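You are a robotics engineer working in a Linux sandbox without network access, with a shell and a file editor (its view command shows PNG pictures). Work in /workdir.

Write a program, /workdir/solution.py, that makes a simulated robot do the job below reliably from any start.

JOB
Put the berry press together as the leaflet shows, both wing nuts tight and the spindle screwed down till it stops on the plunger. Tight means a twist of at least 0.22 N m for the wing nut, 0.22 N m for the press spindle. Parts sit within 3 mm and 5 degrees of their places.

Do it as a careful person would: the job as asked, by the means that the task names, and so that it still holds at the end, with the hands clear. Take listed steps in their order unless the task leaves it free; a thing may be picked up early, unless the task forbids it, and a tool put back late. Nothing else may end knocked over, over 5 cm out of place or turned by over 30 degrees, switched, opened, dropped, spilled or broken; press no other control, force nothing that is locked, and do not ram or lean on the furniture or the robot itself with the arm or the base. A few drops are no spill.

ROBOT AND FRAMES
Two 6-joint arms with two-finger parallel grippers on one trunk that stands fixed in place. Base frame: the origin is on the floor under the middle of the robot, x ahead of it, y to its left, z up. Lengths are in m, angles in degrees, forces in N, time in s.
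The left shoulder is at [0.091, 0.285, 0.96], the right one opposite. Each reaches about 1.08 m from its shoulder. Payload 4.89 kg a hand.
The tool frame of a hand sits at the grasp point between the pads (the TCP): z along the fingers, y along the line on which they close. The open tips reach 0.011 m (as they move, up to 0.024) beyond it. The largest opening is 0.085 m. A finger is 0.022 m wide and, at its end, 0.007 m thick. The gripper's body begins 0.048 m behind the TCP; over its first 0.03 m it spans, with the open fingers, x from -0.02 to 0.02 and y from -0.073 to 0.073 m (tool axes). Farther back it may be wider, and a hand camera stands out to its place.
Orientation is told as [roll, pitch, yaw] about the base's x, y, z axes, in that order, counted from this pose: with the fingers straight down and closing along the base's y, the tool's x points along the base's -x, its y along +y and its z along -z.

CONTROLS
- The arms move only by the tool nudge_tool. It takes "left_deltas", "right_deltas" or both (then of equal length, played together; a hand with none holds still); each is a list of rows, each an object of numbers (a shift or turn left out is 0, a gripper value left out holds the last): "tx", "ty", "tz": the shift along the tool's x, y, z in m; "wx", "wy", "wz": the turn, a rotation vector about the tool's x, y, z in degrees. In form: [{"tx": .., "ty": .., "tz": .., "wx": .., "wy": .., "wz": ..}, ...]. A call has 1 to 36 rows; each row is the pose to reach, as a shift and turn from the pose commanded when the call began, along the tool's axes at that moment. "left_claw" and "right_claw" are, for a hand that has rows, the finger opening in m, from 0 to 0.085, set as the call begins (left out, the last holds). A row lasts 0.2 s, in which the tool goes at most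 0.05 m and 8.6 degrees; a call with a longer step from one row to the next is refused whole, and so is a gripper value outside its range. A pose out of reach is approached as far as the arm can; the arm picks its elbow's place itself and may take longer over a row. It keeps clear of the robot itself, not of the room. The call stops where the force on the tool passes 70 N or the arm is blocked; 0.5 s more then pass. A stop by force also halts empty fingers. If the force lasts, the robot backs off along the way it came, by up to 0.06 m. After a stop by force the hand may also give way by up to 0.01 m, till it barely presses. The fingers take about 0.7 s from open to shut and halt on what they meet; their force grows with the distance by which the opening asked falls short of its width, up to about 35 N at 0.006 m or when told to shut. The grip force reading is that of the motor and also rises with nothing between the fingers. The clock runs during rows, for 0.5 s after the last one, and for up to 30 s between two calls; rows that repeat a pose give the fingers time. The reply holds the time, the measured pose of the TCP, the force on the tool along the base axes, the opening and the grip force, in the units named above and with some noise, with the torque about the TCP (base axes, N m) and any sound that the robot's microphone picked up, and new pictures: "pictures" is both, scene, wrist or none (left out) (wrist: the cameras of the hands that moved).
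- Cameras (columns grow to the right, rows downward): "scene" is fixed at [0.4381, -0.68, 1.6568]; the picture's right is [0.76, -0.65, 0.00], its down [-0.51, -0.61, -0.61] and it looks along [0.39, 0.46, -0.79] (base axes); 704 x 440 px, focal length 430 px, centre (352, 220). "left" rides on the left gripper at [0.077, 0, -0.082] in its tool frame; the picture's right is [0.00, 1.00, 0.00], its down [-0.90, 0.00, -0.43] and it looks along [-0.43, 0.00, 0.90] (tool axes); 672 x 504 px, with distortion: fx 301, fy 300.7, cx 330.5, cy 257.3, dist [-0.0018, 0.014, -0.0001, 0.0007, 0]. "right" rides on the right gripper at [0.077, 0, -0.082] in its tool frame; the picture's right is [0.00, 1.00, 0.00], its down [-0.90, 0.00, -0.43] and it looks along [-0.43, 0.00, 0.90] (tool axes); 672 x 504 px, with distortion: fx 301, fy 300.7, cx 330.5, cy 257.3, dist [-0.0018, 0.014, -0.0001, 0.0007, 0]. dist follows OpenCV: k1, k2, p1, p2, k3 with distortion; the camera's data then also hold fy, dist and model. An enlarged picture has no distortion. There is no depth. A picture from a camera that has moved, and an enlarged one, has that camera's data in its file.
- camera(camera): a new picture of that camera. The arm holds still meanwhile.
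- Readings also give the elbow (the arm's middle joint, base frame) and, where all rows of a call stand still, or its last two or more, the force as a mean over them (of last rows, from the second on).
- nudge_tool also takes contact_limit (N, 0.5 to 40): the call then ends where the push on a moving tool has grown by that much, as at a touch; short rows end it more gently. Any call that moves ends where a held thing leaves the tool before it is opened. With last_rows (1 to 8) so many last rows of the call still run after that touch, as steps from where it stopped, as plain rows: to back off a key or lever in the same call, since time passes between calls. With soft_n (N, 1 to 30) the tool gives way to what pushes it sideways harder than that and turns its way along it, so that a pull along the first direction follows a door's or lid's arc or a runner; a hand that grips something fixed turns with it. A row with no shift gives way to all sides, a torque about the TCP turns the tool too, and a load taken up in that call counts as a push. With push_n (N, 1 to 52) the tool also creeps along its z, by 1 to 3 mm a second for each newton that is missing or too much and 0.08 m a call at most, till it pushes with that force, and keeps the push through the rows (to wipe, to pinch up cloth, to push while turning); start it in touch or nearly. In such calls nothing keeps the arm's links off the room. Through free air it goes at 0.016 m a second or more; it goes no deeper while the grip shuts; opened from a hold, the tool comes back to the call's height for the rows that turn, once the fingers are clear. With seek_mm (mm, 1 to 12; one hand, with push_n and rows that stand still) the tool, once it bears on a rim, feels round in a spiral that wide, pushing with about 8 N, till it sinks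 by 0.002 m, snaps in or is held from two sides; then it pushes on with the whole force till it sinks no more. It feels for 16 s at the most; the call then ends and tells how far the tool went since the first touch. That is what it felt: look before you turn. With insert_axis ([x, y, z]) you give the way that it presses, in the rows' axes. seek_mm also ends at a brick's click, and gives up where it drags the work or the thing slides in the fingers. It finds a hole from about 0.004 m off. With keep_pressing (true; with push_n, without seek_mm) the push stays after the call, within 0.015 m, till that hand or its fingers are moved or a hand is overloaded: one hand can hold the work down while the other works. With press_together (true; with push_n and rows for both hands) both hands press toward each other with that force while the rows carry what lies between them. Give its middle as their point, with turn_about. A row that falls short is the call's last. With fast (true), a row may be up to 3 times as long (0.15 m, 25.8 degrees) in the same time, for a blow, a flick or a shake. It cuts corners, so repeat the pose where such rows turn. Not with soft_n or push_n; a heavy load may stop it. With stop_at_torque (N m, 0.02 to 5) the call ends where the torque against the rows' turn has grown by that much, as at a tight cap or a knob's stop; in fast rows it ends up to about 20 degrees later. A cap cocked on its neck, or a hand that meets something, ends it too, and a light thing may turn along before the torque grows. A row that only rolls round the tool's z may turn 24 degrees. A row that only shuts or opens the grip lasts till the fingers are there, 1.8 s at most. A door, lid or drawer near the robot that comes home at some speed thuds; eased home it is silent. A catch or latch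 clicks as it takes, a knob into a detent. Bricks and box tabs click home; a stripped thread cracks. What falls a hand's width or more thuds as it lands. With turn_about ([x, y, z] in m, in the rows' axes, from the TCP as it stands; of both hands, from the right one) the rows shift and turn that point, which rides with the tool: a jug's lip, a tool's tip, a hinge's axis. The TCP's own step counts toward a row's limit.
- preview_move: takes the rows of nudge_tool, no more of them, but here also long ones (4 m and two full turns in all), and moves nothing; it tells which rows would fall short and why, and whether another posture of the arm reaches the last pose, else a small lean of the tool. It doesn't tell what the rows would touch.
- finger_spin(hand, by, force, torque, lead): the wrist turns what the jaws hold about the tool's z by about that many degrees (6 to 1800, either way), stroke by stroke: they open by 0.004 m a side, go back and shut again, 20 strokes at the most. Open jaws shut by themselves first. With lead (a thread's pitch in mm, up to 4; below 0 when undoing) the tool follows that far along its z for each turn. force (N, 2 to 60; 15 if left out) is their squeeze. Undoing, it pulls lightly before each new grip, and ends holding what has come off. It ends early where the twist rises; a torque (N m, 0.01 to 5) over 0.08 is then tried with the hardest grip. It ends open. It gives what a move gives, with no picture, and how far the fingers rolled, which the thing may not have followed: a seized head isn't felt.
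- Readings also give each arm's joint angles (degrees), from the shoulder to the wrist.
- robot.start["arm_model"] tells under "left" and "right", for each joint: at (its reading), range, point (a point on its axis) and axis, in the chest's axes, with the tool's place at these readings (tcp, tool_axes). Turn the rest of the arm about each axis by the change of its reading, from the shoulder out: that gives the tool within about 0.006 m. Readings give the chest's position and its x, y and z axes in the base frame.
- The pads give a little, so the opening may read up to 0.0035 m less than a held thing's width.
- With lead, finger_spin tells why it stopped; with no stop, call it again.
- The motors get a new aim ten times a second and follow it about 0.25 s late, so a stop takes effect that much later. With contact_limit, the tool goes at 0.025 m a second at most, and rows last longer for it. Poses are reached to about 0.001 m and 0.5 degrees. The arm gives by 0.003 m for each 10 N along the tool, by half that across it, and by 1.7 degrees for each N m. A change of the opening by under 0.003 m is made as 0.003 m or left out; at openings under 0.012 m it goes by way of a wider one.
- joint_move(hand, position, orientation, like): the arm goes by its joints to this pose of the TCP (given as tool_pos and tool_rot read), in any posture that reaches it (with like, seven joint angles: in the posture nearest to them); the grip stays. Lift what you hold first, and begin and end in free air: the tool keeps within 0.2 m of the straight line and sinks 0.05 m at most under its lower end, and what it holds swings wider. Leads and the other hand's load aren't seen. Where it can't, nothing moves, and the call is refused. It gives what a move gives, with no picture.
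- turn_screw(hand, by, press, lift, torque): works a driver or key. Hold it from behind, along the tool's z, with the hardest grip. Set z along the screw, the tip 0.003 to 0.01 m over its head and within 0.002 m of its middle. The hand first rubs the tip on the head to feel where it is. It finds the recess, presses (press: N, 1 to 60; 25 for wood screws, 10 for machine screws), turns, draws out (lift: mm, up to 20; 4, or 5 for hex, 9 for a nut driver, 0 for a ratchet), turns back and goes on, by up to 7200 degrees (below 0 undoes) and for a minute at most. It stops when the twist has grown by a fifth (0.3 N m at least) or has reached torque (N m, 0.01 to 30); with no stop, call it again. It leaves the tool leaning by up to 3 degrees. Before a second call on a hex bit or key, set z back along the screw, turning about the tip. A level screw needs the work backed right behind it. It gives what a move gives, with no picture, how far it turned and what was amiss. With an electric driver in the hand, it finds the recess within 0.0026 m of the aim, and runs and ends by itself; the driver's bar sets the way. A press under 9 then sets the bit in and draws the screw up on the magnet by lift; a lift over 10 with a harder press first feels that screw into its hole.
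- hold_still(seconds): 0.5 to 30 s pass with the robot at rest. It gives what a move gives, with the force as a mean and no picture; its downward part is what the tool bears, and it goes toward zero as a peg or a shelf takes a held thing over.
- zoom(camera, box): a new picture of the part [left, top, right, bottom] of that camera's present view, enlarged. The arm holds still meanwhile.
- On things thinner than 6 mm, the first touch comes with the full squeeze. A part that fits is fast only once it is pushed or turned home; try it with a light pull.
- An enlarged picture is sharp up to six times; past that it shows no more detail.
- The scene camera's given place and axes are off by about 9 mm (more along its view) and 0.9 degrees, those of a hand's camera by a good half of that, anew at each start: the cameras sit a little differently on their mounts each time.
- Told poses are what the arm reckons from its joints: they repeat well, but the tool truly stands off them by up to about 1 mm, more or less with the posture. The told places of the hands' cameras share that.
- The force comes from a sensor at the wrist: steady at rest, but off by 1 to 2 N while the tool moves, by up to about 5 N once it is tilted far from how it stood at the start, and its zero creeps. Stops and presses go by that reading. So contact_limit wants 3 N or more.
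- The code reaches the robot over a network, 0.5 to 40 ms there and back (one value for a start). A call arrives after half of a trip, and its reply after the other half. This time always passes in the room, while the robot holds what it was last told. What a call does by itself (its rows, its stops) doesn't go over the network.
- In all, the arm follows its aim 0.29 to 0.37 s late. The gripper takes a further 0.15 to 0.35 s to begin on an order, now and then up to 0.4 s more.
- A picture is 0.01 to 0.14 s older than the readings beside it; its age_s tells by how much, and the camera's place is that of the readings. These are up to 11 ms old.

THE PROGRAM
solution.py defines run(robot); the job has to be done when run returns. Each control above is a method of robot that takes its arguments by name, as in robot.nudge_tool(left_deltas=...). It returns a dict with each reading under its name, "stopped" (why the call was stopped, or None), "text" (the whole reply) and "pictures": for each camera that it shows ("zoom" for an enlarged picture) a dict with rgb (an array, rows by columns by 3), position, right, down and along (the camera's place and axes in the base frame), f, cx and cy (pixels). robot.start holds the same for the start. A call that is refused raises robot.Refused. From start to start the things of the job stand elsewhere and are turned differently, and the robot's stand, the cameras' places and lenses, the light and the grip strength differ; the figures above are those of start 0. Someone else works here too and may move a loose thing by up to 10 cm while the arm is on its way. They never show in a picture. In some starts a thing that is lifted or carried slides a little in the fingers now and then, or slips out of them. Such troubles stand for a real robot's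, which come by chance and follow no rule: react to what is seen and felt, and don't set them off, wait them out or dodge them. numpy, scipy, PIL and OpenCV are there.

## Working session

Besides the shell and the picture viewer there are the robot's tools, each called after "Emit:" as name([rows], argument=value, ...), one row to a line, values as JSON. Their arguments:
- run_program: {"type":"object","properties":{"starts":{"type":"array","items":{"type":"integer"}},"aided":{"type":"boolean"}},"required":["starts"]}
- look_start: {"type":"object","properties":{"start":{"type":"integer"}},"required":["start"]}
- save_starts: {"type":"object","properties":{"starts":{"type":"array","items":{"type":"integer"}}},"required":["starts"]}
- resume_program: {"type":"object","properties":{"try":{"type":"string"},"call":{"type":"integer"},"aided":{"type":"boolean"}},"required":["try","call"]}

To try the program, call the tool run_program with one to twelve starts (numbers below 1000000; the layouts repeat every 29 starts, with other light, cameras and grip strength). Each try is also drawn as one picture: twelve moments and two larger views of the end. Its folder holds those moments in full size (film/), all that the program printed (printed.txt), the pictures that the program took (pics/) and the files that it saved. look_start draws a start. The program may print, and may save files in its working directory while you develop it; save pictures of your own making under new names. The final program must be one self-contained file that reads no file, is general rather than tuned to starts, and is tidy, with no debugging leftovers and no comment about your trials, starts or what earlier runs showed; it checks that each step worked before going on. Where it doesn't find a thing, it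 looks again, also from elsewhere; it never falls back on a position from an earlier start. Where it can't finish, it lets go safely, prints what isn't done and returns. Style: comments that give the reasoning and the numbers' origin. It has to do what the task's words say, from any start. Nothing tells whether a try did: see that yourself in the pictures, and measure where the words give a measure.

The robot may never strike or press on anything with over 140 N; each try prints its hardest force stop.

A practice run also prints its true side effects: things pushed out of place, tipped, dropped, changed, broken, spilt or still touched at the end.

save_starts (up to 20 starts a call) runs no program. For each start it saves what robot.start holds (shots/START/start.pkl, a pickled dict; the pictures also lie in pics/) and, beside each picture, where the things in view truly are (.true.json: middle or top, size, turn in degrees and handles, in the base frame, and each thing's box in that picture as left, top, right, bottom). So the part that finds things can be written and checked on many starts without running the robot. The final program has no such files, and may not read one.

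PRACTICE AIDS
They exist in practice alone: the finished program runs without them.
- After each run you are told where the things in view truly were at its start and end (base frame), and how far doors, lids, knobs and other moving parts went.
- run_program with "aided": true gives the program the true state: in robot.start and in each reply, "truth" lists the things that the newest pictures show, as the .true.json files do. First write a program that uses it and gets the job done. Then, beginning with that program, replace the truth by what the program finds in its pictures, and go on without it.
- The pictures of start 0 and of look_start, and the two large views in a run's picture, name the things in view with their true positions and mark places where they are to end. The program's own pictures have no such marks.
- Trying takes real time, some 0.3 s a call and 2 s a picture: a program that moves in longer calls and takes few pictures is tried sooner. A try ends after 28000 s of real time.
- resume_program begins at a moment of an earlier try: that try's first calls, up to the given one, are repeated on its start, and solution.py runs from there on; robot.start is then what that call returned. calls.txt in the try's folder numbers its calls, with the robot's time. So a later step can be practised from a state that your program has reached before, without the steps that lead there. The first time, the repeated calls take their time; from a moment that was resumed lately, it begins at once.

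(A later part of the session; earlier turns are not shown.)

```bash
cd /workdir; cat src/p0*.py src/p5*.py src/p6*.py
```

```text
import pickle, time  #dev
T0 = time.time(); NPIC = [0]  #dev
def log(*a):  #dev
    np.set_printoptions(precision=2, suppress=True, linewidth=200)  #dev
    with open('log.txt', 'a') as f: print(*a, file=f)  #dev
def show(T): return np.r_[T[:3, 3] * 1000, rotvec(T)].round(1)  #dev
def log_arm(arm, T, claw, options):  #dev
    r = arm.reply  #dev
    log('  ', arm.side[0], '#%d' % arm.robot.n, 't%.0f' % r['t'], (arm.pose[:3, 3] * 1000).round(1), 'err', ((arm.pose - T)[:3, 3] * 1000).round(1), rotvec(arm.pose @ inv(T)).round(1), 'F', arm.force.round(1), 'Tz %.3f' % arm.torque[2], 'w %.1f' % (arm.width * 1000), '' if claw is None else 'c%.0f' % (claw * 1000), options or '', (r['stopped'] or '').split(';')[0].split(': ')[-1], r.get('sound', ''))  #dev
def keep(arm, picture, view):  #dev
    NPIC[0] += 1; view.n = NPIC[0]  #dev
    p = {k: v for k, v in picture.items() if k != 'rgb'}  #dev
    p.update(jpg=cv2.imencode('.jpg', picture['rgb'][:, :, ::-1], [1, 97, cv2.IMWRITE_JPEG_SAMPLING_FACTOR, cv2.IMWRITE_JPEG_SAMPLING_FACTOR_444])[1], tool=arm.pose, width=arm.width, mount=arm.mount, wood=arm.wood, side=arm.side)  #dev
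    with open('views.pkl', 'ab') as f: pickle.dump(p, f)  #dev
import traceback, base64  #dev
STATE = None  #dev
class Counted:  #dev
    def __init__(self, robot): self.r, self.n, self.start, self.Refused = robot, 0, robot.start, robot.Refused  #dev
    def __getattr__(self, k):  #dev
        def f(**a):  #dev
            self.n += 1; r = getattr(self.r, k)(**a)  #dev
            self.truth = r.get('truth') or []  #dev
            if r.get('truth'): pickle.dump((self.n, NPIC[0] + 1, r['truth']), open('truth.pkl', 'ab'))  #dev
            return r  #dev
        return f  #dev
def skip(job, robot, k):  #dev
    models = dict(PAN=PAN, RACK=RACK, HOOP=HOOP, PLUNGER=PLUNGER, BAR=BAR, NUT=NUT, SPINDLE=SPINDLE, STAVE=STAVE, SPINDLE_BLOCK=SPINDLE_BLOCK)  #dev
    arms = dict(left=job.left, right=job.right)  #dev
    if STATE:  #dev
        st = pickle.loads(base64.b64decode(STATE))  #dev
        if k < st['k']: return True  #dev
        if k == st['k']:  #dev
            robot.n = st['n']; job.__dict__.update(st['job']); job.busy = arms[st['busy']]  #dev
            def mk(d): s = Solid.__new__(Solid); s.__dict__.update(d); return s  #dev
            job.things = {n: (models[s] if isinstance(s, str) else [mk(d) for d in s], T) for n, (s, T) in st['things'].items()}  #dev
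            for n, a in arms.items(): a.__dict__.update(st[n])  #dev
    st = dict(k=k, n=robot.n, busy=job.busy.side, job={a: b for a, b in job.__dict__.items() if a not in ('left', 'right', 'busy', 'things')},  #dev
              things={n: (next((m for m in models if models[m] is s), None) or [d.__dict__ for d in s], T) for n, (s, T) in job.things.items()},  #dev
              **{n: {a: b for a, b in arm.__dict__.items() if a not in ('robot', 'reply')} for n, arm in arms.items()})  #dev
    pickle.dump(st, open(f'state{k}.pkl', 'wb')); log('STEP', k, 'call', robot.n, 'real %.0f' % (time.time() - T0))  #dev
# ------------------------------------------------------------------------------------------------ the arms

ROW_KEYS = ('tx', 'ty', 'tz', 'wx', 'wy', 'wz')
ROW_SHIFT, ROW_TURN, ROW_ROLL = 35 * MM, 8.0, 20.0          # a little under what a row may do
CAMERA = pose(np.array([76.88, -0.1, -81.56]) * MM, np.array([Y, [-.902, 0, -.431], [-.431, 0, .902]]).T)
UPPER_ARM, FOREARM, WRIST_SIDE, WRIST_AHEAD, WRIST_TO_TCP = 0.425, 0.392, 0.134, 0.1, 0.242    # from arm_model
STRETCH = 0.807                     # shoulder to wrist with the elbow still bent by 18 degrees
WIDE_OPEN = 85 * MM
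ROLL_LIMIT = 168                    # the last joint stops at 172


def leaned(yaw, lean=0.0, heading=0.0):
    """A tool orientation: turned by yaw, then with the fingers swung by `lean` toward the bearing `heading`."""
    return pose(turn=lean * toward(heading - 90)) @ spin(yaw) @ DOWN


@lru_cache(maxsize=None)
def hand_skin(opening_mm):
    return np.vstack([skin(gripper(opening_mm)[:6], 4 * MM), skin(gripper(opening_mm)[6:], 7 * MM)])


class Arm:
    """One arm: what it can reach, its motions and its camera."""

    def __init__(self, robot, side):
        self.robot, self.side = robot, side
        self.sign = 1 if side == 'right' else -1
        self.base = np.array([0.06, -0.42 * self.sign, robot.start['chest position'][2]])
        self.mount, self.wood, self.biases = np.zeros(6), None, []
        self.level = 0.0                    # added to all heights, so that both arms agree about the table's
        self.read(robot.start)
        self.aim = self.pose                # the pose last commanded

    def read(self, reply):
        value = lambda name: np.array(reply[f'{self.side}_{name}'], float)
        turn = Rotation.from_euler('xyz', value('tool_rot'), degrees=True).as_matrix()
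        self.told = pose(value('tool_pos'), turn) @ DOWN
        self.width, self.force, self.torque = float(value('width')), value('ft_force'), value('wrist_torque')
        self.stopped = reply['stopped']
        self.reply = reply  #dev

    @property
    def pose(self):
        """The tool's pose; its told place is off by up to 1 mm against the steadier one told with the pictures."""
        return shifted(self.told, (np.mean(self.biases, 0) if self.biases else 0) + self.level * UP)

    def heading(self, point):
        return bearing(point - self.base)

    def wrist(self, at, fingers):
        """The direction of the arm's plane, the wrist's outer joint, and the axis of that joint."""
        outer = at - WRIST_TO_TCP * fingers
        aside = np.degrees(np.arcsin(min(1.0, WRIST_SIDE / flat_distance(outer, self.base))))
        ahead = toward(self.heading(outer) - self.sign * aside)
        return ahead, outer, unit(cross(fingers, cross(UP, ahead)))

    def posture(self, T):
        """How far the arm is stretched at a tool pose, and the angle of its last joint."""
        ahead, outer, axis = self.wrist(T[:3, 3], T[:3, 2])
        inner = outer - WRIST_AHEAD * axis - self.base
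        roll = np.degrees(np.arctan2(cross(axis, T[:3, 0]) @ T[:3, 2], -axis @ T[:3, 0]))
        return np.hypot(inner @ ahead, inner[2]), roll

    def reaches(self, T):
        stretch, roll = self.posture(T)
        ahead, _, axis = self.wrist(T[:3, 3], T[:3, 2])
        # The wrist is singular when the fingers point across the arm's plane.
        return 0.3 < stretch < STRETCH and abs(roll) < ROLL_LIMIT and abs(cross(UP, ahead) @ T[:3, 2]) < 0.85

    def rolled(self, at, fingers, roll):
        """The tool pose with the last joint at the angle `roll`."""
        _, _, axis = self.wrist(at, fingers)
        x = -pose(turn=-roll * fingers)[:3, :3] @ axis
        return pose(at, np.array([x, cross(fingers, x), fingers]).T)

    def line(self, a, b, shift=ROW_SHIFT, turn=ROW_TURN):
        """Poses along the straight way from a to b, turning so that the last joint stays inside its range."""
        rolls = self.posture(a)[1], self.posture(b)[1]
        sweep = np.hypot(abs(rolls[1] - rolls[0]) + abs(self.heading(a[:3, 3]) - self.heading(b[:3, 3])),
                         angle_between(a[:3, 2], b[:3, 2]))
        count = int(max(np.linalg.norm(b[:3, 3] - a[:3, 3]) / shift, sweep / turn)) + 1
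        mix = lambda u, v, k: u + (v - u) * k / count
        while True:
            poses = [self.rolled(mix(a[:3, 3], b[:3, 3], k), unit(mix(a[:3, 2], b[:3, 2], k)), mix(*rolls, k))
                     for k in range(count + 1)]
            if max(np.linalg.norm(rotvec(inv(u) @ v)) for u, v in zip(poses, poses[1:])) <= turn:
                return poses[1:]
            count += 1 + count // 5

    def body(self, T, opening, load=None):
        """Balls (middles, radii) that cover the hand, its load, the wrist and the forearm."""
        ahead, outer, axis = self.wrist(T[:3, 3], T[:3, 2])
        inner = outer - WRIST_AHEAD * axis
        root = inner - self.sign * WRIST_SIDE * cross(UP, ahead)
        span = min(np.linalg.norm(root - self.base), UPPER_ARM + FOREARM - MM)
        along = (span ** 2 + UPPER_ARM ** 2 - FOREARM ** 2) / (2 * span)
        out = unit(root - self.base)
        elbow = self.base + along * out + np.sqrt(UPPER_ARM ** 2 - along ** 2) * cross(out, cross(UP, ahead))
        links = np.vstack([np.linspace(a, b, n) for a, b, n in
                           ((outer + 0.04 * T[:3, 2], outer, 2), (outer, inner, 4), (inner, root, 5), (root, elbow, 12))])
        points = hand_skin(round(opening / MM))
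        points = carry(T, points if load is None else np.vstack([points, load]))
        return np.vstack([points, links]), np.r_[np.zeros(len(points)), np.full(len(links), 55 * MM)]

    def play(self, poses, claw=None, **options):
        """One call of nudge_tool, a row for each pose."""
        rows, turn = [], np.zeros(3)
        for T in poses:
            step, last = inv(self.aim) @ T, turn
            turn = rotvec(step)
            if np.linalg.norm(turn - last) > 180:           # past half a revolution the turn goes on counting
                turn = turn - 360 * unit(turn)
            rows.append(dict(zip(ROW_KEYS, map(float, np.r_[step[:3, 3], turn]))))
        call = {f'{self.side}_deltas': rows}
        if claw is not None:
            call[f'{self.side}_claw'] = float(np.clip(claw, 0, WIDE_OPEN))
        self.read(self.robot.nudge_tool(**call, **options))
        self.aim = self.pose if self.stopped else poses[-1]
        log_arm(self, poses[-1], claw, options)  #dev

    def follow(self, poses, claw=None, **options):
        """Plays any number of poses; tells whether it got through without a stop."""
        poses = poses + poses[-1:]                          # the repeated row lets the arm catch up
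        for first in range(0, len(poses), 36):
            self.play(poses[first:first + 36], claw, **options)
            if self.stopped:
                return False
        # Rows count from the pose last commanded, which is not told. Reckoning it from the rows drifts, and the
        # measured pose scatters about it by 0.3 mm: halfway between the two is better than either. A miss far
        # beyond that scatter means that the reckoning was lost while something held the hand.
        miss = inv(self.aim) @ self.pose
        share = 1.0 if np.linalg.norm(miss[:3, 3]) > 1.3 * MM else 0.5
        self.aim = self.aim @ pose(miss[:3, 3] * share, rotvec(miss) * share)
        return True

    def move(self, T, claw=None, shift=ROW_SHIFT, **options):
        return self.follow(self.line(self.aim, T, shift), claw, **options)

    def settle(self, T, within=0.6 * MM):
        """Closes in on a pose in free air; the joints stick a little, so that may take a few goes."""
        for _ in range(3):
            miss = inv(self.pose) @ T
            if np.linalg.norm(miss[:3, 3]) < within and np.linalg.norm(rotvec(miss)) < 0.6:
                break
            self.move(T)

    def roll(self, by, step=ROW_ROLL, pitch=0.0, **options):
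        """Rolls the tool about its fingers, clockwise as seen from the wrist, and follows a thread of that pitch."""
        angles = np.linspace(0, by, int(abs(by) / step) + 2)[1:]
        return self.follow([self.aim @ pose(a / 360 * pitch * UP, a * UP) for a in angles], **options)

    def claw(self, opening):
        """Opens or shuts the fingers; a lone row that stands still lasts till they are there."""
        self.play([self.aim], opening)

    def twist(self):
        """The twist about the vertical. A seated thread makes it chatter, so this is the middle one of five."""
        readings = []
        for _ in range(5):
            self.read(self.robot.hold_still(seconds=0.5))
            readings.append(self.torque[2])
        log('twist', readings)  #dev
        return np.median(readings)

    def learn_wood(self, views, table):
        self.wood = wood_colour(views, table)
        for view in views:
            view.wood = self.wood

    def look(self, target=None, radius=None):
        """A picture from where the hand is: the whole view, or enlarged about a ball at `target`."""
        if target is None:
            picture = self.robot.camera(camera=self.side)['pictures'][self.side]
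        else:
            x, y, depth = carry(inv(self.pose @ CAMERA @ pose(self.mount[:3], self.mount[3:])), target)
            half = np.clip(301 * radius / depth * np.sqrt(1 + (x * x + y * y) / depth ** 2), 42, 252)
            u = np.clip(330.5 + 301 * x / depth, half * 4 / 3, 672 - half * 4 / 3)
            v = np.clip(257.3 + 301 * y / depth, half, 504 - half)
            box = [int(k) for k in (u - half * 4 / 3, v - half, u + half * 4 / 3, v + half)]
            picture = self.robot.zoom(camera=self.side, box=box)['pictures']['zoom']
        before = self.pose
        self.biases = self.biases[-7:] + [picture['position'] - carry(self.told, CAMERA[:3, 3])]
        self.aim = shifted(self.aim, (self.pose - before)[:3, 3])
        picture['position'] = picture['position'] + self.level * UP
        view = View(picture, (gripper(round(max(self.width, 0) / MM))[:7], self.pose), self.mount, self.wood)
        keep(self, picture, view)  #dev
        return view


# ------------------------------------------------------------------------------------------------ the bench

class Bench:
    """What is known about the table and the things on it, and how the hands get about among them."""

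    def __init__(self, robot):
        self.left, self.right = Arm(robot, 'left'), Arm(robot, 'right')
        self.table, self.top = None, None       # the table's height, and the map's cells that belong to it
        self.things = {}                        # name: (solids, pose)
        self.busy = self.left                   # the arm that is over the table

    def at(self, name):
        return self.things[name][1]

    def place(self, name, T):
        self.things[name] = (self.things[name][0] if name in self.things else SOLIDS[kind_of(name)], T)

    def middle(self, name):
        solids, T = self.things[name]
        return carry(T, middle_of(solids))

    def others(self, *names):
        return [thing for name, thing in self.things.items() if name not in names]

    def gap(self, arm, T, opening, load=None, ignore=()):
        return least_gap(*arm.body(T, opening, load), self.others(*ignore))

    def free(self, arm, poses, opening, need, load=None, ignore=()):
        return all(arm.reaches(T) for T in poses) and all(self.gap(arm, T, opening, load, ignore) > need for T in poses)

    def waypoints(self, arm, start, goal, span):
        """Columns of poses over and round both ends of a way, and round the pan, which is what most ways pass.

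        Gives the poses, and which pairs of them may be joined: in a column, on a level, or near the same end.
        """
        a, b = start[:3, 3], goal[:3, 3]
        near = [(0, 0), (0.07, 0), (0.14, 0), (0.07, 70), (0.07, -70), (0.07, 140), (0.07, -140)]
        columns = [(p + r * toward(arm.heading(p) + 180 + aside), share) for p, share in ((a, 0), (b, 1)) for r, aside in near]
        if 'pan' in self.things:
            pan = self.at('pan')[:3, 3]
            ring = [pan + (PAN_RADIUS * MM + span + 20 * MM) * toward(bearing(b - pan) + k) for k in range(0, 360, 30)]
            columns += [(p, flat_distance(p, a) / (flat_distance(p, a) + flat_distance(p, b))) for p in ring]
        low, high = sorted((a[2], b[2]))
        levels = np.r_[low + np.array([0, 15, 30, 55, 85, 120, 160, 205, 255, 310, 370]) * MM, high + np.array([0, 25]) * MM]
        levels = levels[levels < max(high + MM, arm.base[2] + 0.28)]
        rolls = arm.posture(start)[1], arm.posture(goal)[1]
        nodes = [(start, 0, a[2], 0), (goal, len(near), b[2], 1)]
        for (k, (p, share)), z in product(enumerate(columns), levels):
            fingers = unit(start[:3, 2] * (1 - share) + goal[:3, 2] * share)
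            T = arm.rolled([*p[:2], z], fingers, rolls[0] * (1 - share) + rolls[1] * share)
            if arm.reaches(T):
                nodes.append((T, k, z, share))
        poses, column, level, share = (np.array(values) for values in zip(*nodes))
        same = lambda values: values[:, None] == values
        joined = same(column) | same(level) | same(share)
        joined[0, 1] = joined[1, 0] = True
        return poses, joined

    def hazard(self):
        """How bad it is to lose a part over each cell of the map: on other things, into the pan, or off the table."""
        ramp = lambda distance, safe: np.clip(1 - distance / safe, 0, 1)
        pan = flat_distance(MAP, self.at('pan')[:3, 3])
        return 3 * ramp(self.room(), 50 * MM) + 15 * ramp(self.room(*self.things), 60 * MM) \
            + 8 * (pan < PAN_RADIUS * MM + 10 * MM) + 20 * (pan < 50 * MM)

    def route(self, arm, start, goal, opening, load=None):
        """Rows along the cheapest free way from start to goal, or None.

        A load is carried low and over bare table, where a fall does the least harm. The legs are only checked for
        room once they are part of the cheapest way.
        """
        span = 0.08 if load is None else flat_distance(carry(goal, load), goal[:3, 3]).max()
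        poses, joined = self.waypoints(arm, start, goal, span)
        turns = np.einsum('aij,bij->ab', poses[:, :3, :3], poses[:, :3, :3])
        costs = np.hypot(np.linalg.norm(poses[:, None, :3, 3] - poses[:, :3, 3], axis=-1), 0.05 * np.sqrt(abs(3 - turns)))
        if load is not None:
            places = np.array([[*carry(T, load.mean(0))[:2], carry(T, load)[:, 2].min()] for T in poses])
            on_way = np.linspace(places[:, None], places[None], 9)[1::2]
            costs *= 1 + (self.hazard()[cell_of(on_way)] + (on_way[..., 2] - self.table) / 0.06).mean(0)
        costs = np.where(joined, costs + 0.04, np.inf)      # each corner costs a little
        ends = [(T[:3, 3], self.gap(arm, T, opening, load) - 1.5 * MM) for T in (start, goal)]

        def toll(T):
            """What it costs to pass a pose. A hand that sets out or ends close to something may be as close nearby."""
            gap = self.gap(arm, T, opening, load) if arm.posture(T)[0] < STRETCH + 5 * MM else -np.inf
            wanted = min(12 * MM, *(least + np.linalg.norm(T[:3, 3] - p) / 25 for p, least in ends))
            return 0 if gap > wanted else 0.5 if gap > min(4 * MM, *(least for _, least in ends)) else np.inf

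        checked = {0, 1}
        for _ in range(1500):
            lengths, before = dijkstra(costs, indices=0, return_predecessors=True)
            if np.isinf(lengths[1]):
                break
            path = [1]
            while path[0] != 0:
                path.insert(0, int(before[path[0]]))
            legs = list(zip(path, path[1:]))
            new = next((item for item in path + legs if item not in checked), None)
            if new is None:                                 # the arm lags and would cut the corners, so it rests a row
                load is not None and log('   way', len(checked), '%.2f' % lengths[1], *[(poses[i][:3, 3] * 1000).round() for i in path])  #dev
                return [T for i, j in legs for T in arm.line(poses[i], poses[j]) + [poses[j]]][:-1]
            checked.add(new)
            if new in legs:
                line, most = arm.line(poses[new[0]], poses[new[1]], 8 * MM, 6.0), 0
                for T in line[4::8] + line:                 # a coarse look first finds most obstacles sooner
                    most = max(most, toll(T))
                    if np.isinf(most):
                        break
                costs[new] += most
            else:
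                costs[:, new] += toll(poses[new])
        return None

    def travel(self, arm, goal, opening=None, load=None):
        """Takes the hand to a pose; tells whether there was a free way. Only one arm is over the table at a time."""
        if self.busy not in (arm, None):
            other, self.busy = self.busy, None
            self.park(other)
        self.busy = arm
        # The fingers are slow, so they narrow before the way and widen after it.
        if opening is not None and opening < arm.width - 3 * MM:
            arm.claw(opening)
        rows = self.route(arm, arm.aim, goal, max(arm.width, 0), load)
        if rows is None:
            log('no route', show(arm.pose), show(goal))  #dev
            return False
        if not arm.follow(rows):
            raise Trouble(f'the {arm.side} arm was stopped: {arm.stopped}')
        if opening is not None and opening > arm.width + 3 * MM:
            arm.claw(opening)
        return True

    def park(self, arm):
        """Takes a hand out of the other's way, to its own side in front of the table."""
        rest = shifted(DOWN, [0.42, -0.62 * arm.sign, arm.base[2] - 0.02])
        if np.linalg.norm((arm.pose - rest)[:3, 3]) > 20 * MM and not self.travel(arm, rest):
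            raise Trouble(f'the {arm.side} arm found no way back')

    def survey(self, arm):
        """Two rows of overlapping pictures of the arm's half of the table, from 0.1 m over the shoulders."""
        views = []
        lanes = np.arange(-0.68, 0, 0.22) if arm is self.right else np.arange(0.44, -0.1, -0.22)
        for x, lean, ys in ((0.72, 0, lanes), (0.80, 15, lanes[::-1])):
            for y in ys:
                goal = shifted(leaned(0, lean), [x, y, arm.base[2] + 0.1])
                if self.travel(arm, goal, WIDE_OPEN):
                    views.append(arm.look())
        return views

    def chart_table(self, views):
        """The table is the largest patch of wood in sight, and square to the robot; what is large and pale on it is the leaflet."""
        def patches(tone, least_width):
            solid = cv2.morphologyEx((plan_view(views, tone, self.table) > 0.6).astype('u1'), cv2.MORPH_OPEN,
                                     np.ones((round(least_width / CELL),) * 2))
            count, labels = cv2.connectedComponents(solid)
            return [labels == k for k in range(1, count)]

        wood = max(patches('table', 30 * MM), key=np.sum)
        front = np.median(MAP_X[wood.argmax(0)][wood.any(0)])
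        right, left = (np.median(MAP_Y[::way][wood[:, ::way].argmax(1)][wood.any(1)]) for way in (1, -1))
        self.top = (MAP[..., 0] > front) & (MAP[..., 1] > right) & (MAP[..., 1] < left)
        outline = block((front / MM, MAP_X[-1] / MM), (right / MM, left / MM), (-60, 0))
        self.things['table'] = ([outline], pose(self.table * UP))
        inner = cv2.erode(self.top.astype('u1'), np.ones((25, 25))) > 0
        pale = sorted((MAP[patch & inner][:, :2] for patch in patches('metal', 38 * MM)), key=len, reverse=True)
        pale = [p for p in pale if len(p) * CELL ** 2 > 0.003 and flat_distance(p.mean(0), pale[0].mean(0)) < 0.35]
        if pale:
            # The leaflet stands 0.26 m high and leans away; a wall on its foot line is on the safe side.
            hull = cv2.approxPolyDP(cv2.convexHull((np.vstack(pale) / MM).astype('f4')), 4, True)
            self.things['leaflet'] = ([Solid(hull[:, 0], 0, 260)], pose(self.table * UP))

    def room(self, *ignore):
        """For each cell of the map, how far it is from the table's edge and from all that stands on the table."""
        vacant = self.top.astype('u1')
        for solids, T in self.others('table', *ignore):
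            for solid in solids:
                cells = (carry(T, solid.corners) - MAP[0, 0])[:, 1::-1] / CELL
                cv2.fillConvexPoly(vacant, cv2.convexHull(cells.round().astype('i4')), 0)
        return cv2.distanceTransform(vacant, cv2.DIST_L2, 5) * CELL

    def viewpoint(self, arm, target, distance, yaw, lean, heading):
        """The tool pose that shows the target 16 degrees over the picture's middle, well clear of the fingers."""
        T = leaned(yaw, lean, heading)
        sight = (T @ CAMERA @ pose(turn=16 * X))[:3, 2]
        return shifted(T, target - distance * sight - carry(T, CAMERA[:3, 3]))

    def viewpoints(self, arm, target, distance):
        """Poses to look at a target from, the steepest first; each from another side than the one before."""
        heading = arm.heading(target)
        for lean in (0, 12, 24, 36, 48):
            for roll in (0, 70, -70, 140, -140):
                for farther in (0, 0.05, 0.1, 0.15):
                    T = self.viewpoint(arm, target, distance + farther, heading + roll, lean, heading)
                    if self.free(arm, [T], WIDE_OPEN, 20 * MM):
                        yield T
                        break

    def circle(self, arm, target, distance):
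        """Takes the camera round a target, stopping at up to six places that see it from well different sides."""
        heading = arm.heading(target)
        for roll, lean, aside in ((-150, 0, 0), (-75, 25, -70), (0, 0, 0), (0, 35, 0), (75, 25, 70), (150, 0, 0)):
            for more, farther in product((0, 10, 20, 30), (0, 0.05, 0.1)):
                swing = lean * toward(heading + aside) + more * toward(heading)
                T = self.viewpoint(arm, target, distance + farther, heading + roll, np.linalg.norm(swing), bearing(swing))
                if self.free(arm, [T], WIDE_OPEN, 20 * MM) and self.travel(arm, T, WIDE_OPEN):
                    yield
                    break

    def calibrate(self, arm, edges_of, guess, height, radius, yaws, signed):
        """Finds how the camera sits on the hand, from pictures of one thing from several sides; gives its pose."""
        target, views, singles = guess[:3, 3] + height * UP, [], []
        for _ in self.circle(arm, target, 0.26):
            view = arm.look(target, radius + 15 * MM)
            rough = scan_edges([view], edges_of, [guess @ spin(a) for a in yaws], square(24 * MM, 1.5 * MM), signed)
            T, quality, _ = fit_edges([view], edges_of, rough, [3 * MM] * 3 + [1, 1, 2], signed=signed)
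            log('cal', view.n, show(T), round(quality, 2))  #dev
            if quality > 0.4:
                views.append(view)
                singles.append(T)
                guess, yaws = pose(guess[:3, 3], spin(bearing(T[:3, 0]))[:3, :3]), (0,)
        if len(views) < 4:
            raise Trouble(f'the {arm.side} camera could not be calibrated')
        # First make the single fits agree, then fit all edges together.
        marks = [edges_of(view, T)[0][::5] for view, T in zip(views, singles)]
        shown = [view.pixels(carry(T, points)) for view, T, points in zip(views, singles, marks)]
        scale = np.array([5 * MM] * 3 + [0.01, 0.01, 2] + MOUNT_DOUBT)

        def misses(z):
            T = nudged(guess, z * scale, np.eye(3))
            for view in views:
                view.remount((z * scale)[6:])
            return np.concatenate([(v.pixels(carry(T, p)) - s).ravel() for v, p, s in zip(views, marks, shown)] + [z])

        step = least_squares(misses, np.zeros(12), loss='soft_l1').x * scale
        T, quality, arm.mount = fit_edges(views, edges_of, nudged(guess, step * [1, 1, 1, 0, 0, 1, 0, 0, 0, 0, 0, 0], np.eye(3)),
                                          [3 * MM] * 3 + [0, 0, 1], reach=1 * MM, mount=step[6:], signed=signed)
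        log('calibrated', arm.side, show(T), round(quality, 2), arm.mount * [1e3, 1e3, 1e3, 1, 1, 1])  #dev
        if quality < 0.4:
            raise Trouble(f'the {arm.side} camera could not be calibrated')
        return T, views
```

```bash
cd /workdir; sed -n 1,290p src/p7*.py
```

```text
# ------------------------------------------------------------------------------------------------ finding the parts

FLAT = [2 * MM, 2 * MM, 0.3 * MM, 0, 0, 3]                  # the doubt about a part that rests on a known level,
ROLLING = [2 * MM, 2 * MM, 0.5 * MM, 3, 3, 3]               # about one that may have rolled or may lean,
THREADED = [1 * MM, 1 * MM, 2 * MM, 0.5, 0.5, 3]            # about one on its thread,
GRIPPED = [1.2 * MM, 0.4 * MM, 0.4 * MM, 0.5, 0.7, 0.5]     # about one just gripped, in tool axes,
CARRIED = [0.4 * MM, 0.3 * MM, 1.0 * MM, 1.0, 1.0, 0.5]     # and about one carried since


class Eyes(Bench):
    """Finds the loose parts and measures where they are.

    A model in its right place has half or more of its edges on those of a picture, one in a wrong place a third or
    less; the bounds on quality lie between.
    """

    def __init__(self, robot):
        super().__init__(robot)
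        self.fallen = {}                        # parts that may lie in any posture, with the pose they were meant for

    def close_up(self, arm, solids, T, margin):
        return arm.look(carry(T, middle_of(solids)), radius_of(solids) + margin)

    def refit(self, arm, name, span, doubt, yaws=(0,), least=0.35):
        """Measures a known part in a close-up, near where it is believed to be; tells whether it is there."""
        solids, T = self.things[name]
        view, middle = self.close_up(arm, solids, T, span + 4 * MM), self.middle(name)
        # A post's end is part of the pan's model and lies in a hole that the crossbar's lacks: they don't hide it.
        others = self.others(name, 'table', *(('pan', 'crossbar') if name == 'post' else ()))
        edges_of = lambda v, S: visible_edges(v, solids, S, others)
        if len(edges_of(view, T)[0]) < 40:                  # it is hidden from here, so there is nothing to learn
            log('refit', name, view.n, 'hidden')  #dev
            return True
        guesses = [pose(middle, yaw * UP) @ shifted(T, -middle) for yaw in yaws]
        rough = scan_edges([view], edges_of, guesses, square(span, 1.25 * MM))
        S, quality, _ = fit_edges([view], edges_of, rough, doubt, reach=1.5 * MM)
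        log('refit', name, view.n, show(S), 'moved', ((S - T)[:3, 3] * 1000).round(1), round(quality, 2))  #dev
        if quality > least:
            self.place(name, S)
        return quality > least

    def triangulate(self, arm, name, yaws=(0,)):
        """Measures a part under the upright hand from two sides: it lies where the two lines of sight cross."""
        weights, pulls = [], []
        for again in (False, True):
            if again:
                arm.roll(-120 if arm.posture(arm.aim)[1] < 40 else 120)
            if not self.refit(arm, name, 4 * MM, THREADED, yaws):
                raise Trouble(f'the {kind_of(name)} is not where it should be')
            sight = unit(self.middle(name) - carry(arm.pose, CAMERA[:3, 3]))
            weights.append(np.eye(3) - np.outer(sight, sight))
            pulls.append(weights[-1] @ self.middle(name))
        self.place(name, shifted(self.at(name), np.linalg.solve(sum(weights), sum(pulls)) - self.middle(name)))
        log('   crossing', show(self.at(name)))  #dev

    def nearest(self, point):
        return min((self.right, self.left), key=lambda arm: flat_distance(point, arm.base))

    def spot(self, views, name, allowed=True):
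        """Where the pictures suggest that a part stands, clear of all that is known; or None."""
        own = (name, 'block') if name == 'spindle' else (name,)
        return spot(views, kind_of(name), self.table, allowed & (self.room(*own) > 6 * MM), self.others('table', *own))

    def sight(self, name, distance=0.14):
        """Looks for a part that stands near where it was, from up to three sides; tells whether it is there."""
        solids, kind, last = self.things[name][0], kind_of(name), self.middle(name)
        arm, others = self.nearest(last), self.others(name, 'table')
        edges_of = lambda v, S: visible_edges(v, solids, S, others)
        for T in islice(self.viewpoints(arm, last, 0.16 + radius_of(solids)), 3):
            if not self.travel(arm, T, WIDE_OPEN):
                continue
            rough = self.spot([arm.look()], name, flat_distance(MAP, last) < distance)
            if rough is None:
                continue
            guesses = postures(kind, rough)
            view = self.close_up(arm, solids, guesses[0], 15 * MM)
            T = scan_edges([view], edges_of, guesses, square(9 * MM, 1.5 * MM))
            T, quality, _ = fit_edges([view], edges_of, T, ROLLING if kind == 'wing nut' else FLAT)
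            shown = len(edges_of(view, T)[0]) / (1 + len(visible_edges(view, solids, T)[0]))
            log('sight', name, view.n, show(rough)[:2], show(T), 'from last', ((rough[:3, 3] - last)[:2] * 1000).round(), round(quality, 2), round(shown, 2))  #dev
            if quality > 0.42 and shown > 0.6:
                self.place(name, T)
                return True
        return False

    def search(self, name, views):
        """Tries the likeliest places for a standing part in pictures of the table, till a close look confirms one."""
        allowed = True
        for _ in range(6):
            rough = self.spot(views, name, allowed)
            if rough is None:
                break
            log('candidate', name, show(rough)[:2], round(spot.score, 2))  #dev
            self.place(name, postures(kind_of(name), rough)[0])
            if self.sight(name, 40 * MM):
                return True
            allowed = allowed & (flat_distance(MAP, rough[:3, 3]) > 40 * MM)
        return False

    def evidence(self, name, views, grid):
        """For each point of a grid, how strongly the pictures speak for (up to 1) or against the part being there.

        The part's tone is no news where it may belong to a known thing or to the floor, and another tone says
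        nothing against a point that is hidden.
        """
        tones, points, pan = TONES[kind_of(name)], grid.reshape(-1, 3), self.at('pan')
        things = self.others(name, 'table', 'leaflet')
        alike = [(POSTS, pan)] + [self.things[other] for other in self.things
                                  if other != name and tones & TONES.get(kind_of(other), set())]
        votes, seen = [], np.zeros(len(points))
        for view in views:
            tone = np.max([view.tone(tone) for tone in tones], 0)
            if 'oak' in tones:                              # lit from straight above, oak is as pale as the table
                tone = np.maximum(tone, view.tone('table') * (1 - open_share(view, [(PAN_INSIDE, pan)])))
            tone = cv2.medianBlur(tone.astype('f4'), 5)
            at = view.pixels(points).reshape(len(grid), -1, 2)
            clear = (view.inside(at) * sample(open_share(view), at)).ravel()
            behind = view.eye + (points - view.eye) * ((view.eye[2] - self.table) / (view.eye[2] - points[:, 2:]))
            news = sample(tone * open_share(view, alike), at).ravel() * self.top[cell_of(behind)]
            votes.append((clear * (news - 1.5 * (1 - sample(tone, at).ravel()))).astype('f4'))
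            seen += clear
        score = np.sum(votes, 0) / np.maximum(seen, 3)
        # What is hidden is only worked out where that could turn the vote.
        open_vote = np.flatnonzero((score < 0) & (np.max(votes, 0) > 0.3))
        for view, vote in zip(views, votes):
            against = open_vote[vote[open_vote] < 0]
            vote[against[hidden(points[against], view.eye, things, 0)]] = 0
        score = np.maximum(np.sum(votes, 0) / np.maximum(seen, 3), -1)
        for solids, T in things:                            # the models lack the slots and sockets: a mild vote against
            local, corners = carry(inv(T), points), corners_of(solids)
            near = np.flatnonzero(((local > corners.min(0)) & (local < corners.max(0))).all(1))
            score[near[within(solids, local[near])]] = -0.3
        return score.reshape(grid.shape[:3])

    def inspect(self, name, rough):
        """Looks at a place from all sides and fits the part there in whatever posture; gives a quality and a pose."""
        self.place(name, rough)
        solids, middle = self.things[name][0], self.middle(name)
        arm, radius = self.nearest(middle), radius_of(solids) + 20 * MM
        views = [arm.look(middle, radius) for _ in self.circle(arm, middle, 0.18 + radius)]
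        if len(views) < 2:
            return 0.0, rough
        grid = lattice([*middle[:2] - radius, max(middle[2] - radius, self.table + MM)], middle + radius, radius / 35)
        guesses = [rough] + [T for _, T in likely_poses(solids, grid, self.evidence(name, views, grid), 16)]
        quality, T = best_fit(views, solids, guesses, self.others(name, 'table', 'leaflet'), self.table)
        log('inspect', name, views[0].n, len(views), show(rough)[:3], show(T), 'tilt %.0f' % angle_between(T[:3, 2], UP), round(quality, 2))  #dev
        return quality, turned_over(solids, T) if kind_of(name) in ('stave', 'hoop') and T[2, 2] < 0 else T

    def hunt(self, name, views, low, high):
        """Looks for a part in any posture between two corners on the map; tells whether it was found."""
        solids, last = self.things[name]
        top = carry(last, corners_of(solids))[:, 2].max() + 20 * MM         # it has not fallen upward
        grid = lattice([*low[:2], self.table + 2 * MM], [*high[:2], top], 4 * MM)
        score = self.evidence(name, views, grid)
        # It may also have dropped into its place, where the colours show little of it.
        suspects = [(0.15, self.fallen[name])] if name in self.fallen else []
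        for _ in range(3):
            suspects += likely_poses(solids, grid, score, 1)
            score[np.linalg.norm(grid - carry(suspects[-1][1], middle_of(solids)), axis=-1) < radius_of(solids)] = -1
        log('hunt', name, views[0].n, len(views), *[(round(float(m), 2), show(T)[:3]) for m, T in suspects])  #dev
        best = (0.45, None)
        for merit, rough in sorted(suspects, key=first, reverse=True):
            if merit > 0.05 and best[0] < 0.55:
                best = max(best, self.inspect(name, rough), key=first)
        self.place(name, last if best[1] is None else best[1])
        if best[1] is not None:
            self.fallen.setdefault(name, last)
        return best[1] is not None

    def locate(self, name):
        """Measures a loose part afresh, as it may have been moved or have fallen; if need be all the table is searched."""
        if name not in self.fallen and (kind_of(name) == 'stave' or self.sight(name)):
            return                                          # a stave in its slot is measured from just over it
        under = np.array([*self.middle(name)[:2], self.table + 30 * MM])
        arm = self.nearest(under)
        views = [arm.look() for _ in self.circle(arm, under, 0.3)]
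        if views and self.hunt(name, views, under - 0.22, under + 0.22):
            return
        views = self.survey(self.left) + self.survey(self.right)
        if not self.hunt(name, views, MAP[self.top].min(0), MAP[self.top].max(0)):
            raise Trouble(f'the {kind_of(name)} was not found')


# ------------------------------------------------------------------------------------------------ grips

class Grip:
    """A way to hold a part: the tool's pose in the part's frame.

    The point `at` (mm) comes to lie between the pads, `depth` mm behind their tips. At yaw 0 the fingers close
    along the frame's y; `tilt` swings them about that line. `spare` is the gap at each pad before it shuts, and
    `cost` how many mm of room it is worth to use another grip.
    """

    def __init__(self, at, yaw, width, depth, tilt=0, aside=0, spare=5, frame=np.eye(4), cost=0.0, least=None,
                 feels=False):
        self.width, self.opening = width * MM, (width + 2 * spare) * MM
        self.least = (width - 4.5 if least is None else least) * MM      # the pads give by up to 3.5 mm
        self.pose = (frame @ pose(np.array(at) * MM) @ spin(yaw) @ DOWN @ pose(turn=tilt * Y)
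                     @ pose([aside * MM, 0, depth * MM - tip_reach(self.width)]))
        self.cost, self.feels = cost + abs(tilt) / 5, feels

    def holds(self, arm):
        return self.least < arm.width < self.width + 4 * MM


def tilts(*angles):
    return [0] + [side * angle for angle in angles for side in (1, -1)]


def low_grip(frame, yaw, width, tilt, **more):
    """A grip on a small thing that lies at the origin of `frame`, with the pads 1 mm over that level.

    A tilted pad reaches down with one corner only, so that corner goes beside the thing's middle.
    """
    lean, aside = np.radians(abs(tilt)), np.sign(tilt) * min(8.0, abs(tilt) / 2.5)
    height = 1 + (11 - abs(aside)) * np.sin(lean) + 2 * np.cos(lean)
    return Grip((0, 0, height), yaw, width, 2, tilt, aside, frame=frame, **more)


def nut_raises(T):
    """Grips across the wing tips of a nut on its side, leaning toward its top so that they still serve when it stands."""
    under = pose(T[:3, 3] - NUT_RADIUS * MM * UP, (bearing(T[:3, 2]) - 90) * UP) @ pose([0, WING_TIP * MM, 0])
    return [low_grip(inv(T) @ under, 90 * side, NUT_SPAN, side * tilt, cost=(abs(tilt - 25) - tilt) / 5, feels=True)
            for side in (1, -1) for tilt in (15, 25, 35, 45)]


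# Grips on standing parts. The staves by the posts are held by their edges, as no finger fits between stave and post;
# the others by their faces, as no finger fits between two staves.
STAVE_EDGES = [Grip((0, 0, 86), yaw, 22, 10) for yaw in (0, 180)]
STAVE_FACES = [Grip((0, 0, 86), yaw, 12, 10, tilt, spare=4) for yaw in (90, -90) for tilt in tilts(10, 20, 30)]
HOOP_GRIPS = [Grip((0, 57.5, 8), yaw, 23, 6, frame=T) for T in all_round(np.eye(4)) for yaw in (0, 180)] + \
             [low_grip(T @ pose([0, 57.5 * MM, MM]), yaw, 23, tilt, cost=4)
              for T in all_round(np.eye(4)) for yaw in (0, 180) for tilt in tilts(15, 30)[1:]]
PLUNGER_GRIPS = [Grip((0, 0, 104), yaw, 39.8, 10, tilt) for yaw in range(0, 360, 30) for tilt in tilts(15, 30)]
BAR_GRIPS = [Grip((0, 0, 8), yaw, 30, 5) for yaw in (0, 180)] + \
            [low_grip(pose((BAR_HEIGHT + 1) * MM * UP), yaw, 28, tilt, cost=2)
             for yaw in range(0, 360, 15) for tilt in tilts(15, 23, 30, 37, 45)]
NUT_GRIPS = [Grip((0, 0, 6), yaw, 2 * NUT_RADIUS, 3, spare=6) for yaw in (0, 180)]
HUB_GRIPS = [Grip((0, 0, 87), yaw, 22, 7, spare=8) for yaw in (0, 180)]
SPINDLE_GRIPS = HUB_GRIPS + [Grip((0, 0, 87), yaw, 22, 7, tilt)
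                             for yaw in (22, -22, 158, 202) for tilt in tilts(10, 15, 20, 25, 30)[1:]]
STANDING_GRIPS = {
    'stave': STAVE_EDGES + STAVE_FACES, 'hoop': HOOP_GRIPS, 'plunger': PLUNGER_GRIPS, 'crossbar': BAR_GRIPS,
    'spindle': SPINDLE_GRIPS,
    'wing nut': [low_grip(pose(2 * MM * UP), yaw, 2 * NUT_RADIUS, tilt, spare=6)
                 for yaw in (0, 180) for tilt in tilts(15, 30)] +
                [Grip((0, 0, WING_TIP), yaw, NUT_SPAN, 8, tilt, cost=2)
                 for yaw in (90, -90) for tilt in tilts(15, 30, 45)]}

# Where a part can be held however it lies: the point between the pads, the line along which they close, the width.
# For the nut these are its barrel and the pairs of opposite sides of its outline.
HOLDS = {
    'stave': [((0, 0, z), line, width) for z in (14, 32, 50, 68, 86) for line, width in ((X, 12), (Y, 22))],
    'hoop': [(57.5 * toward(a) + 7.5 * UP, toward(a), 23) for a in range(0, 360, 20)],
    'plunger': [((0, 0, z), toward(a), 37.6) for z in (45, 70, 95) for a in range(0, 180, 15)],
    'crossbar': [((x, 0, 7), Y, 30) for x in (0, 35, -35)] + [((x, 0, 7), UP, BAR_HEIGHT) for x in (30, -30)] +
                [((0, 0, 21), toward(a), 28) for a in range(0, 180, 30)],
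    'spindle': [((0, 0, z), toward(a), width) for z, width in ((48, 13), (62, 13), (85, 22)) for a in range(0, 180, 15)],
    'wing nut': [((0, 0, 6), Y, 2 * NUT_RADIUS), ((0, 0, WING_TIP), X, NUT_SPAN), ((0, 0, 11.7), UP, 23.5)] +
                [((side * x, 0, z), (side * across, 0, along), width) for side in (1, -1)
                 for x, z, across, along, width in ((0.5, 15.5, -0.914, 0.407, 40.3), (-3, 14, -0.656, 0.755, 36.3))]}


def any_grips(kind, T, table):
    """Grips from above on a part in any pose, at the ten holds that lie most level; deep and wide ones cost least."""
    grips = []
    for at, line, width in sorted(HOLDS[kind], key=lambda hold: round(abs(T[2, :3] @ hold[1]), 2))[:10]:
        point, line = carry(T, np.array(at) * MM), T[:3, :3] @ line
        if abs(line[2]) > 0.65:
            break
        # A nut rolls into place between level pads, and may turn between them to a narrower width.
        line, least = (unit(line * [1, 1, 0]), 10) if kind == 'wing nut' else (line, None)
        up = unit(UP - line * line[2])
        depths = {min(depth, (point[2] - table) / MM) for depth in (12, 9, 6, 3)}
        for depth in depths:
            frame = inv(T) @ pose(point - depth * MM * up, np.array([cross(line, up), line, up]).T)
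            cost = max(depths) - depth + 5 * abs(line[2])
            grips += [low_grip(frame, yaw, width, tilt, spare=spare, least=least, cost=cost + 3 * (4 - spare))
                      for yaw, tilt, spare in product((0, 180), tilts(15, 30, 45, 55), (4, 2))]
    part = [(SOLIDS[kind], np.eye(4))]
    return [grip for grip in grips if least_gap(carry(grip.pose, hand_skin(round(grip.opening / MM))), 0, part) > 0.7 * MM]


# ------------------------------------------------------------------------------------------------ handling

# How far a part is lifted to clear its holder, and from how high it is set into one: a slot is 18 mm deep, the
# spindle's block 36 mm.
LIFTS = {'stave': 28 * MM, 'spindle': 42 * MM, 'hoop': 20 * MM, 'plunger': 20 * MM, 'crossbar': 20 * MM,
         'wing nut': 20 * MM}
# Where a part is tried if it bears on a rim: two rings, spaced by about the play that the fits have.
```

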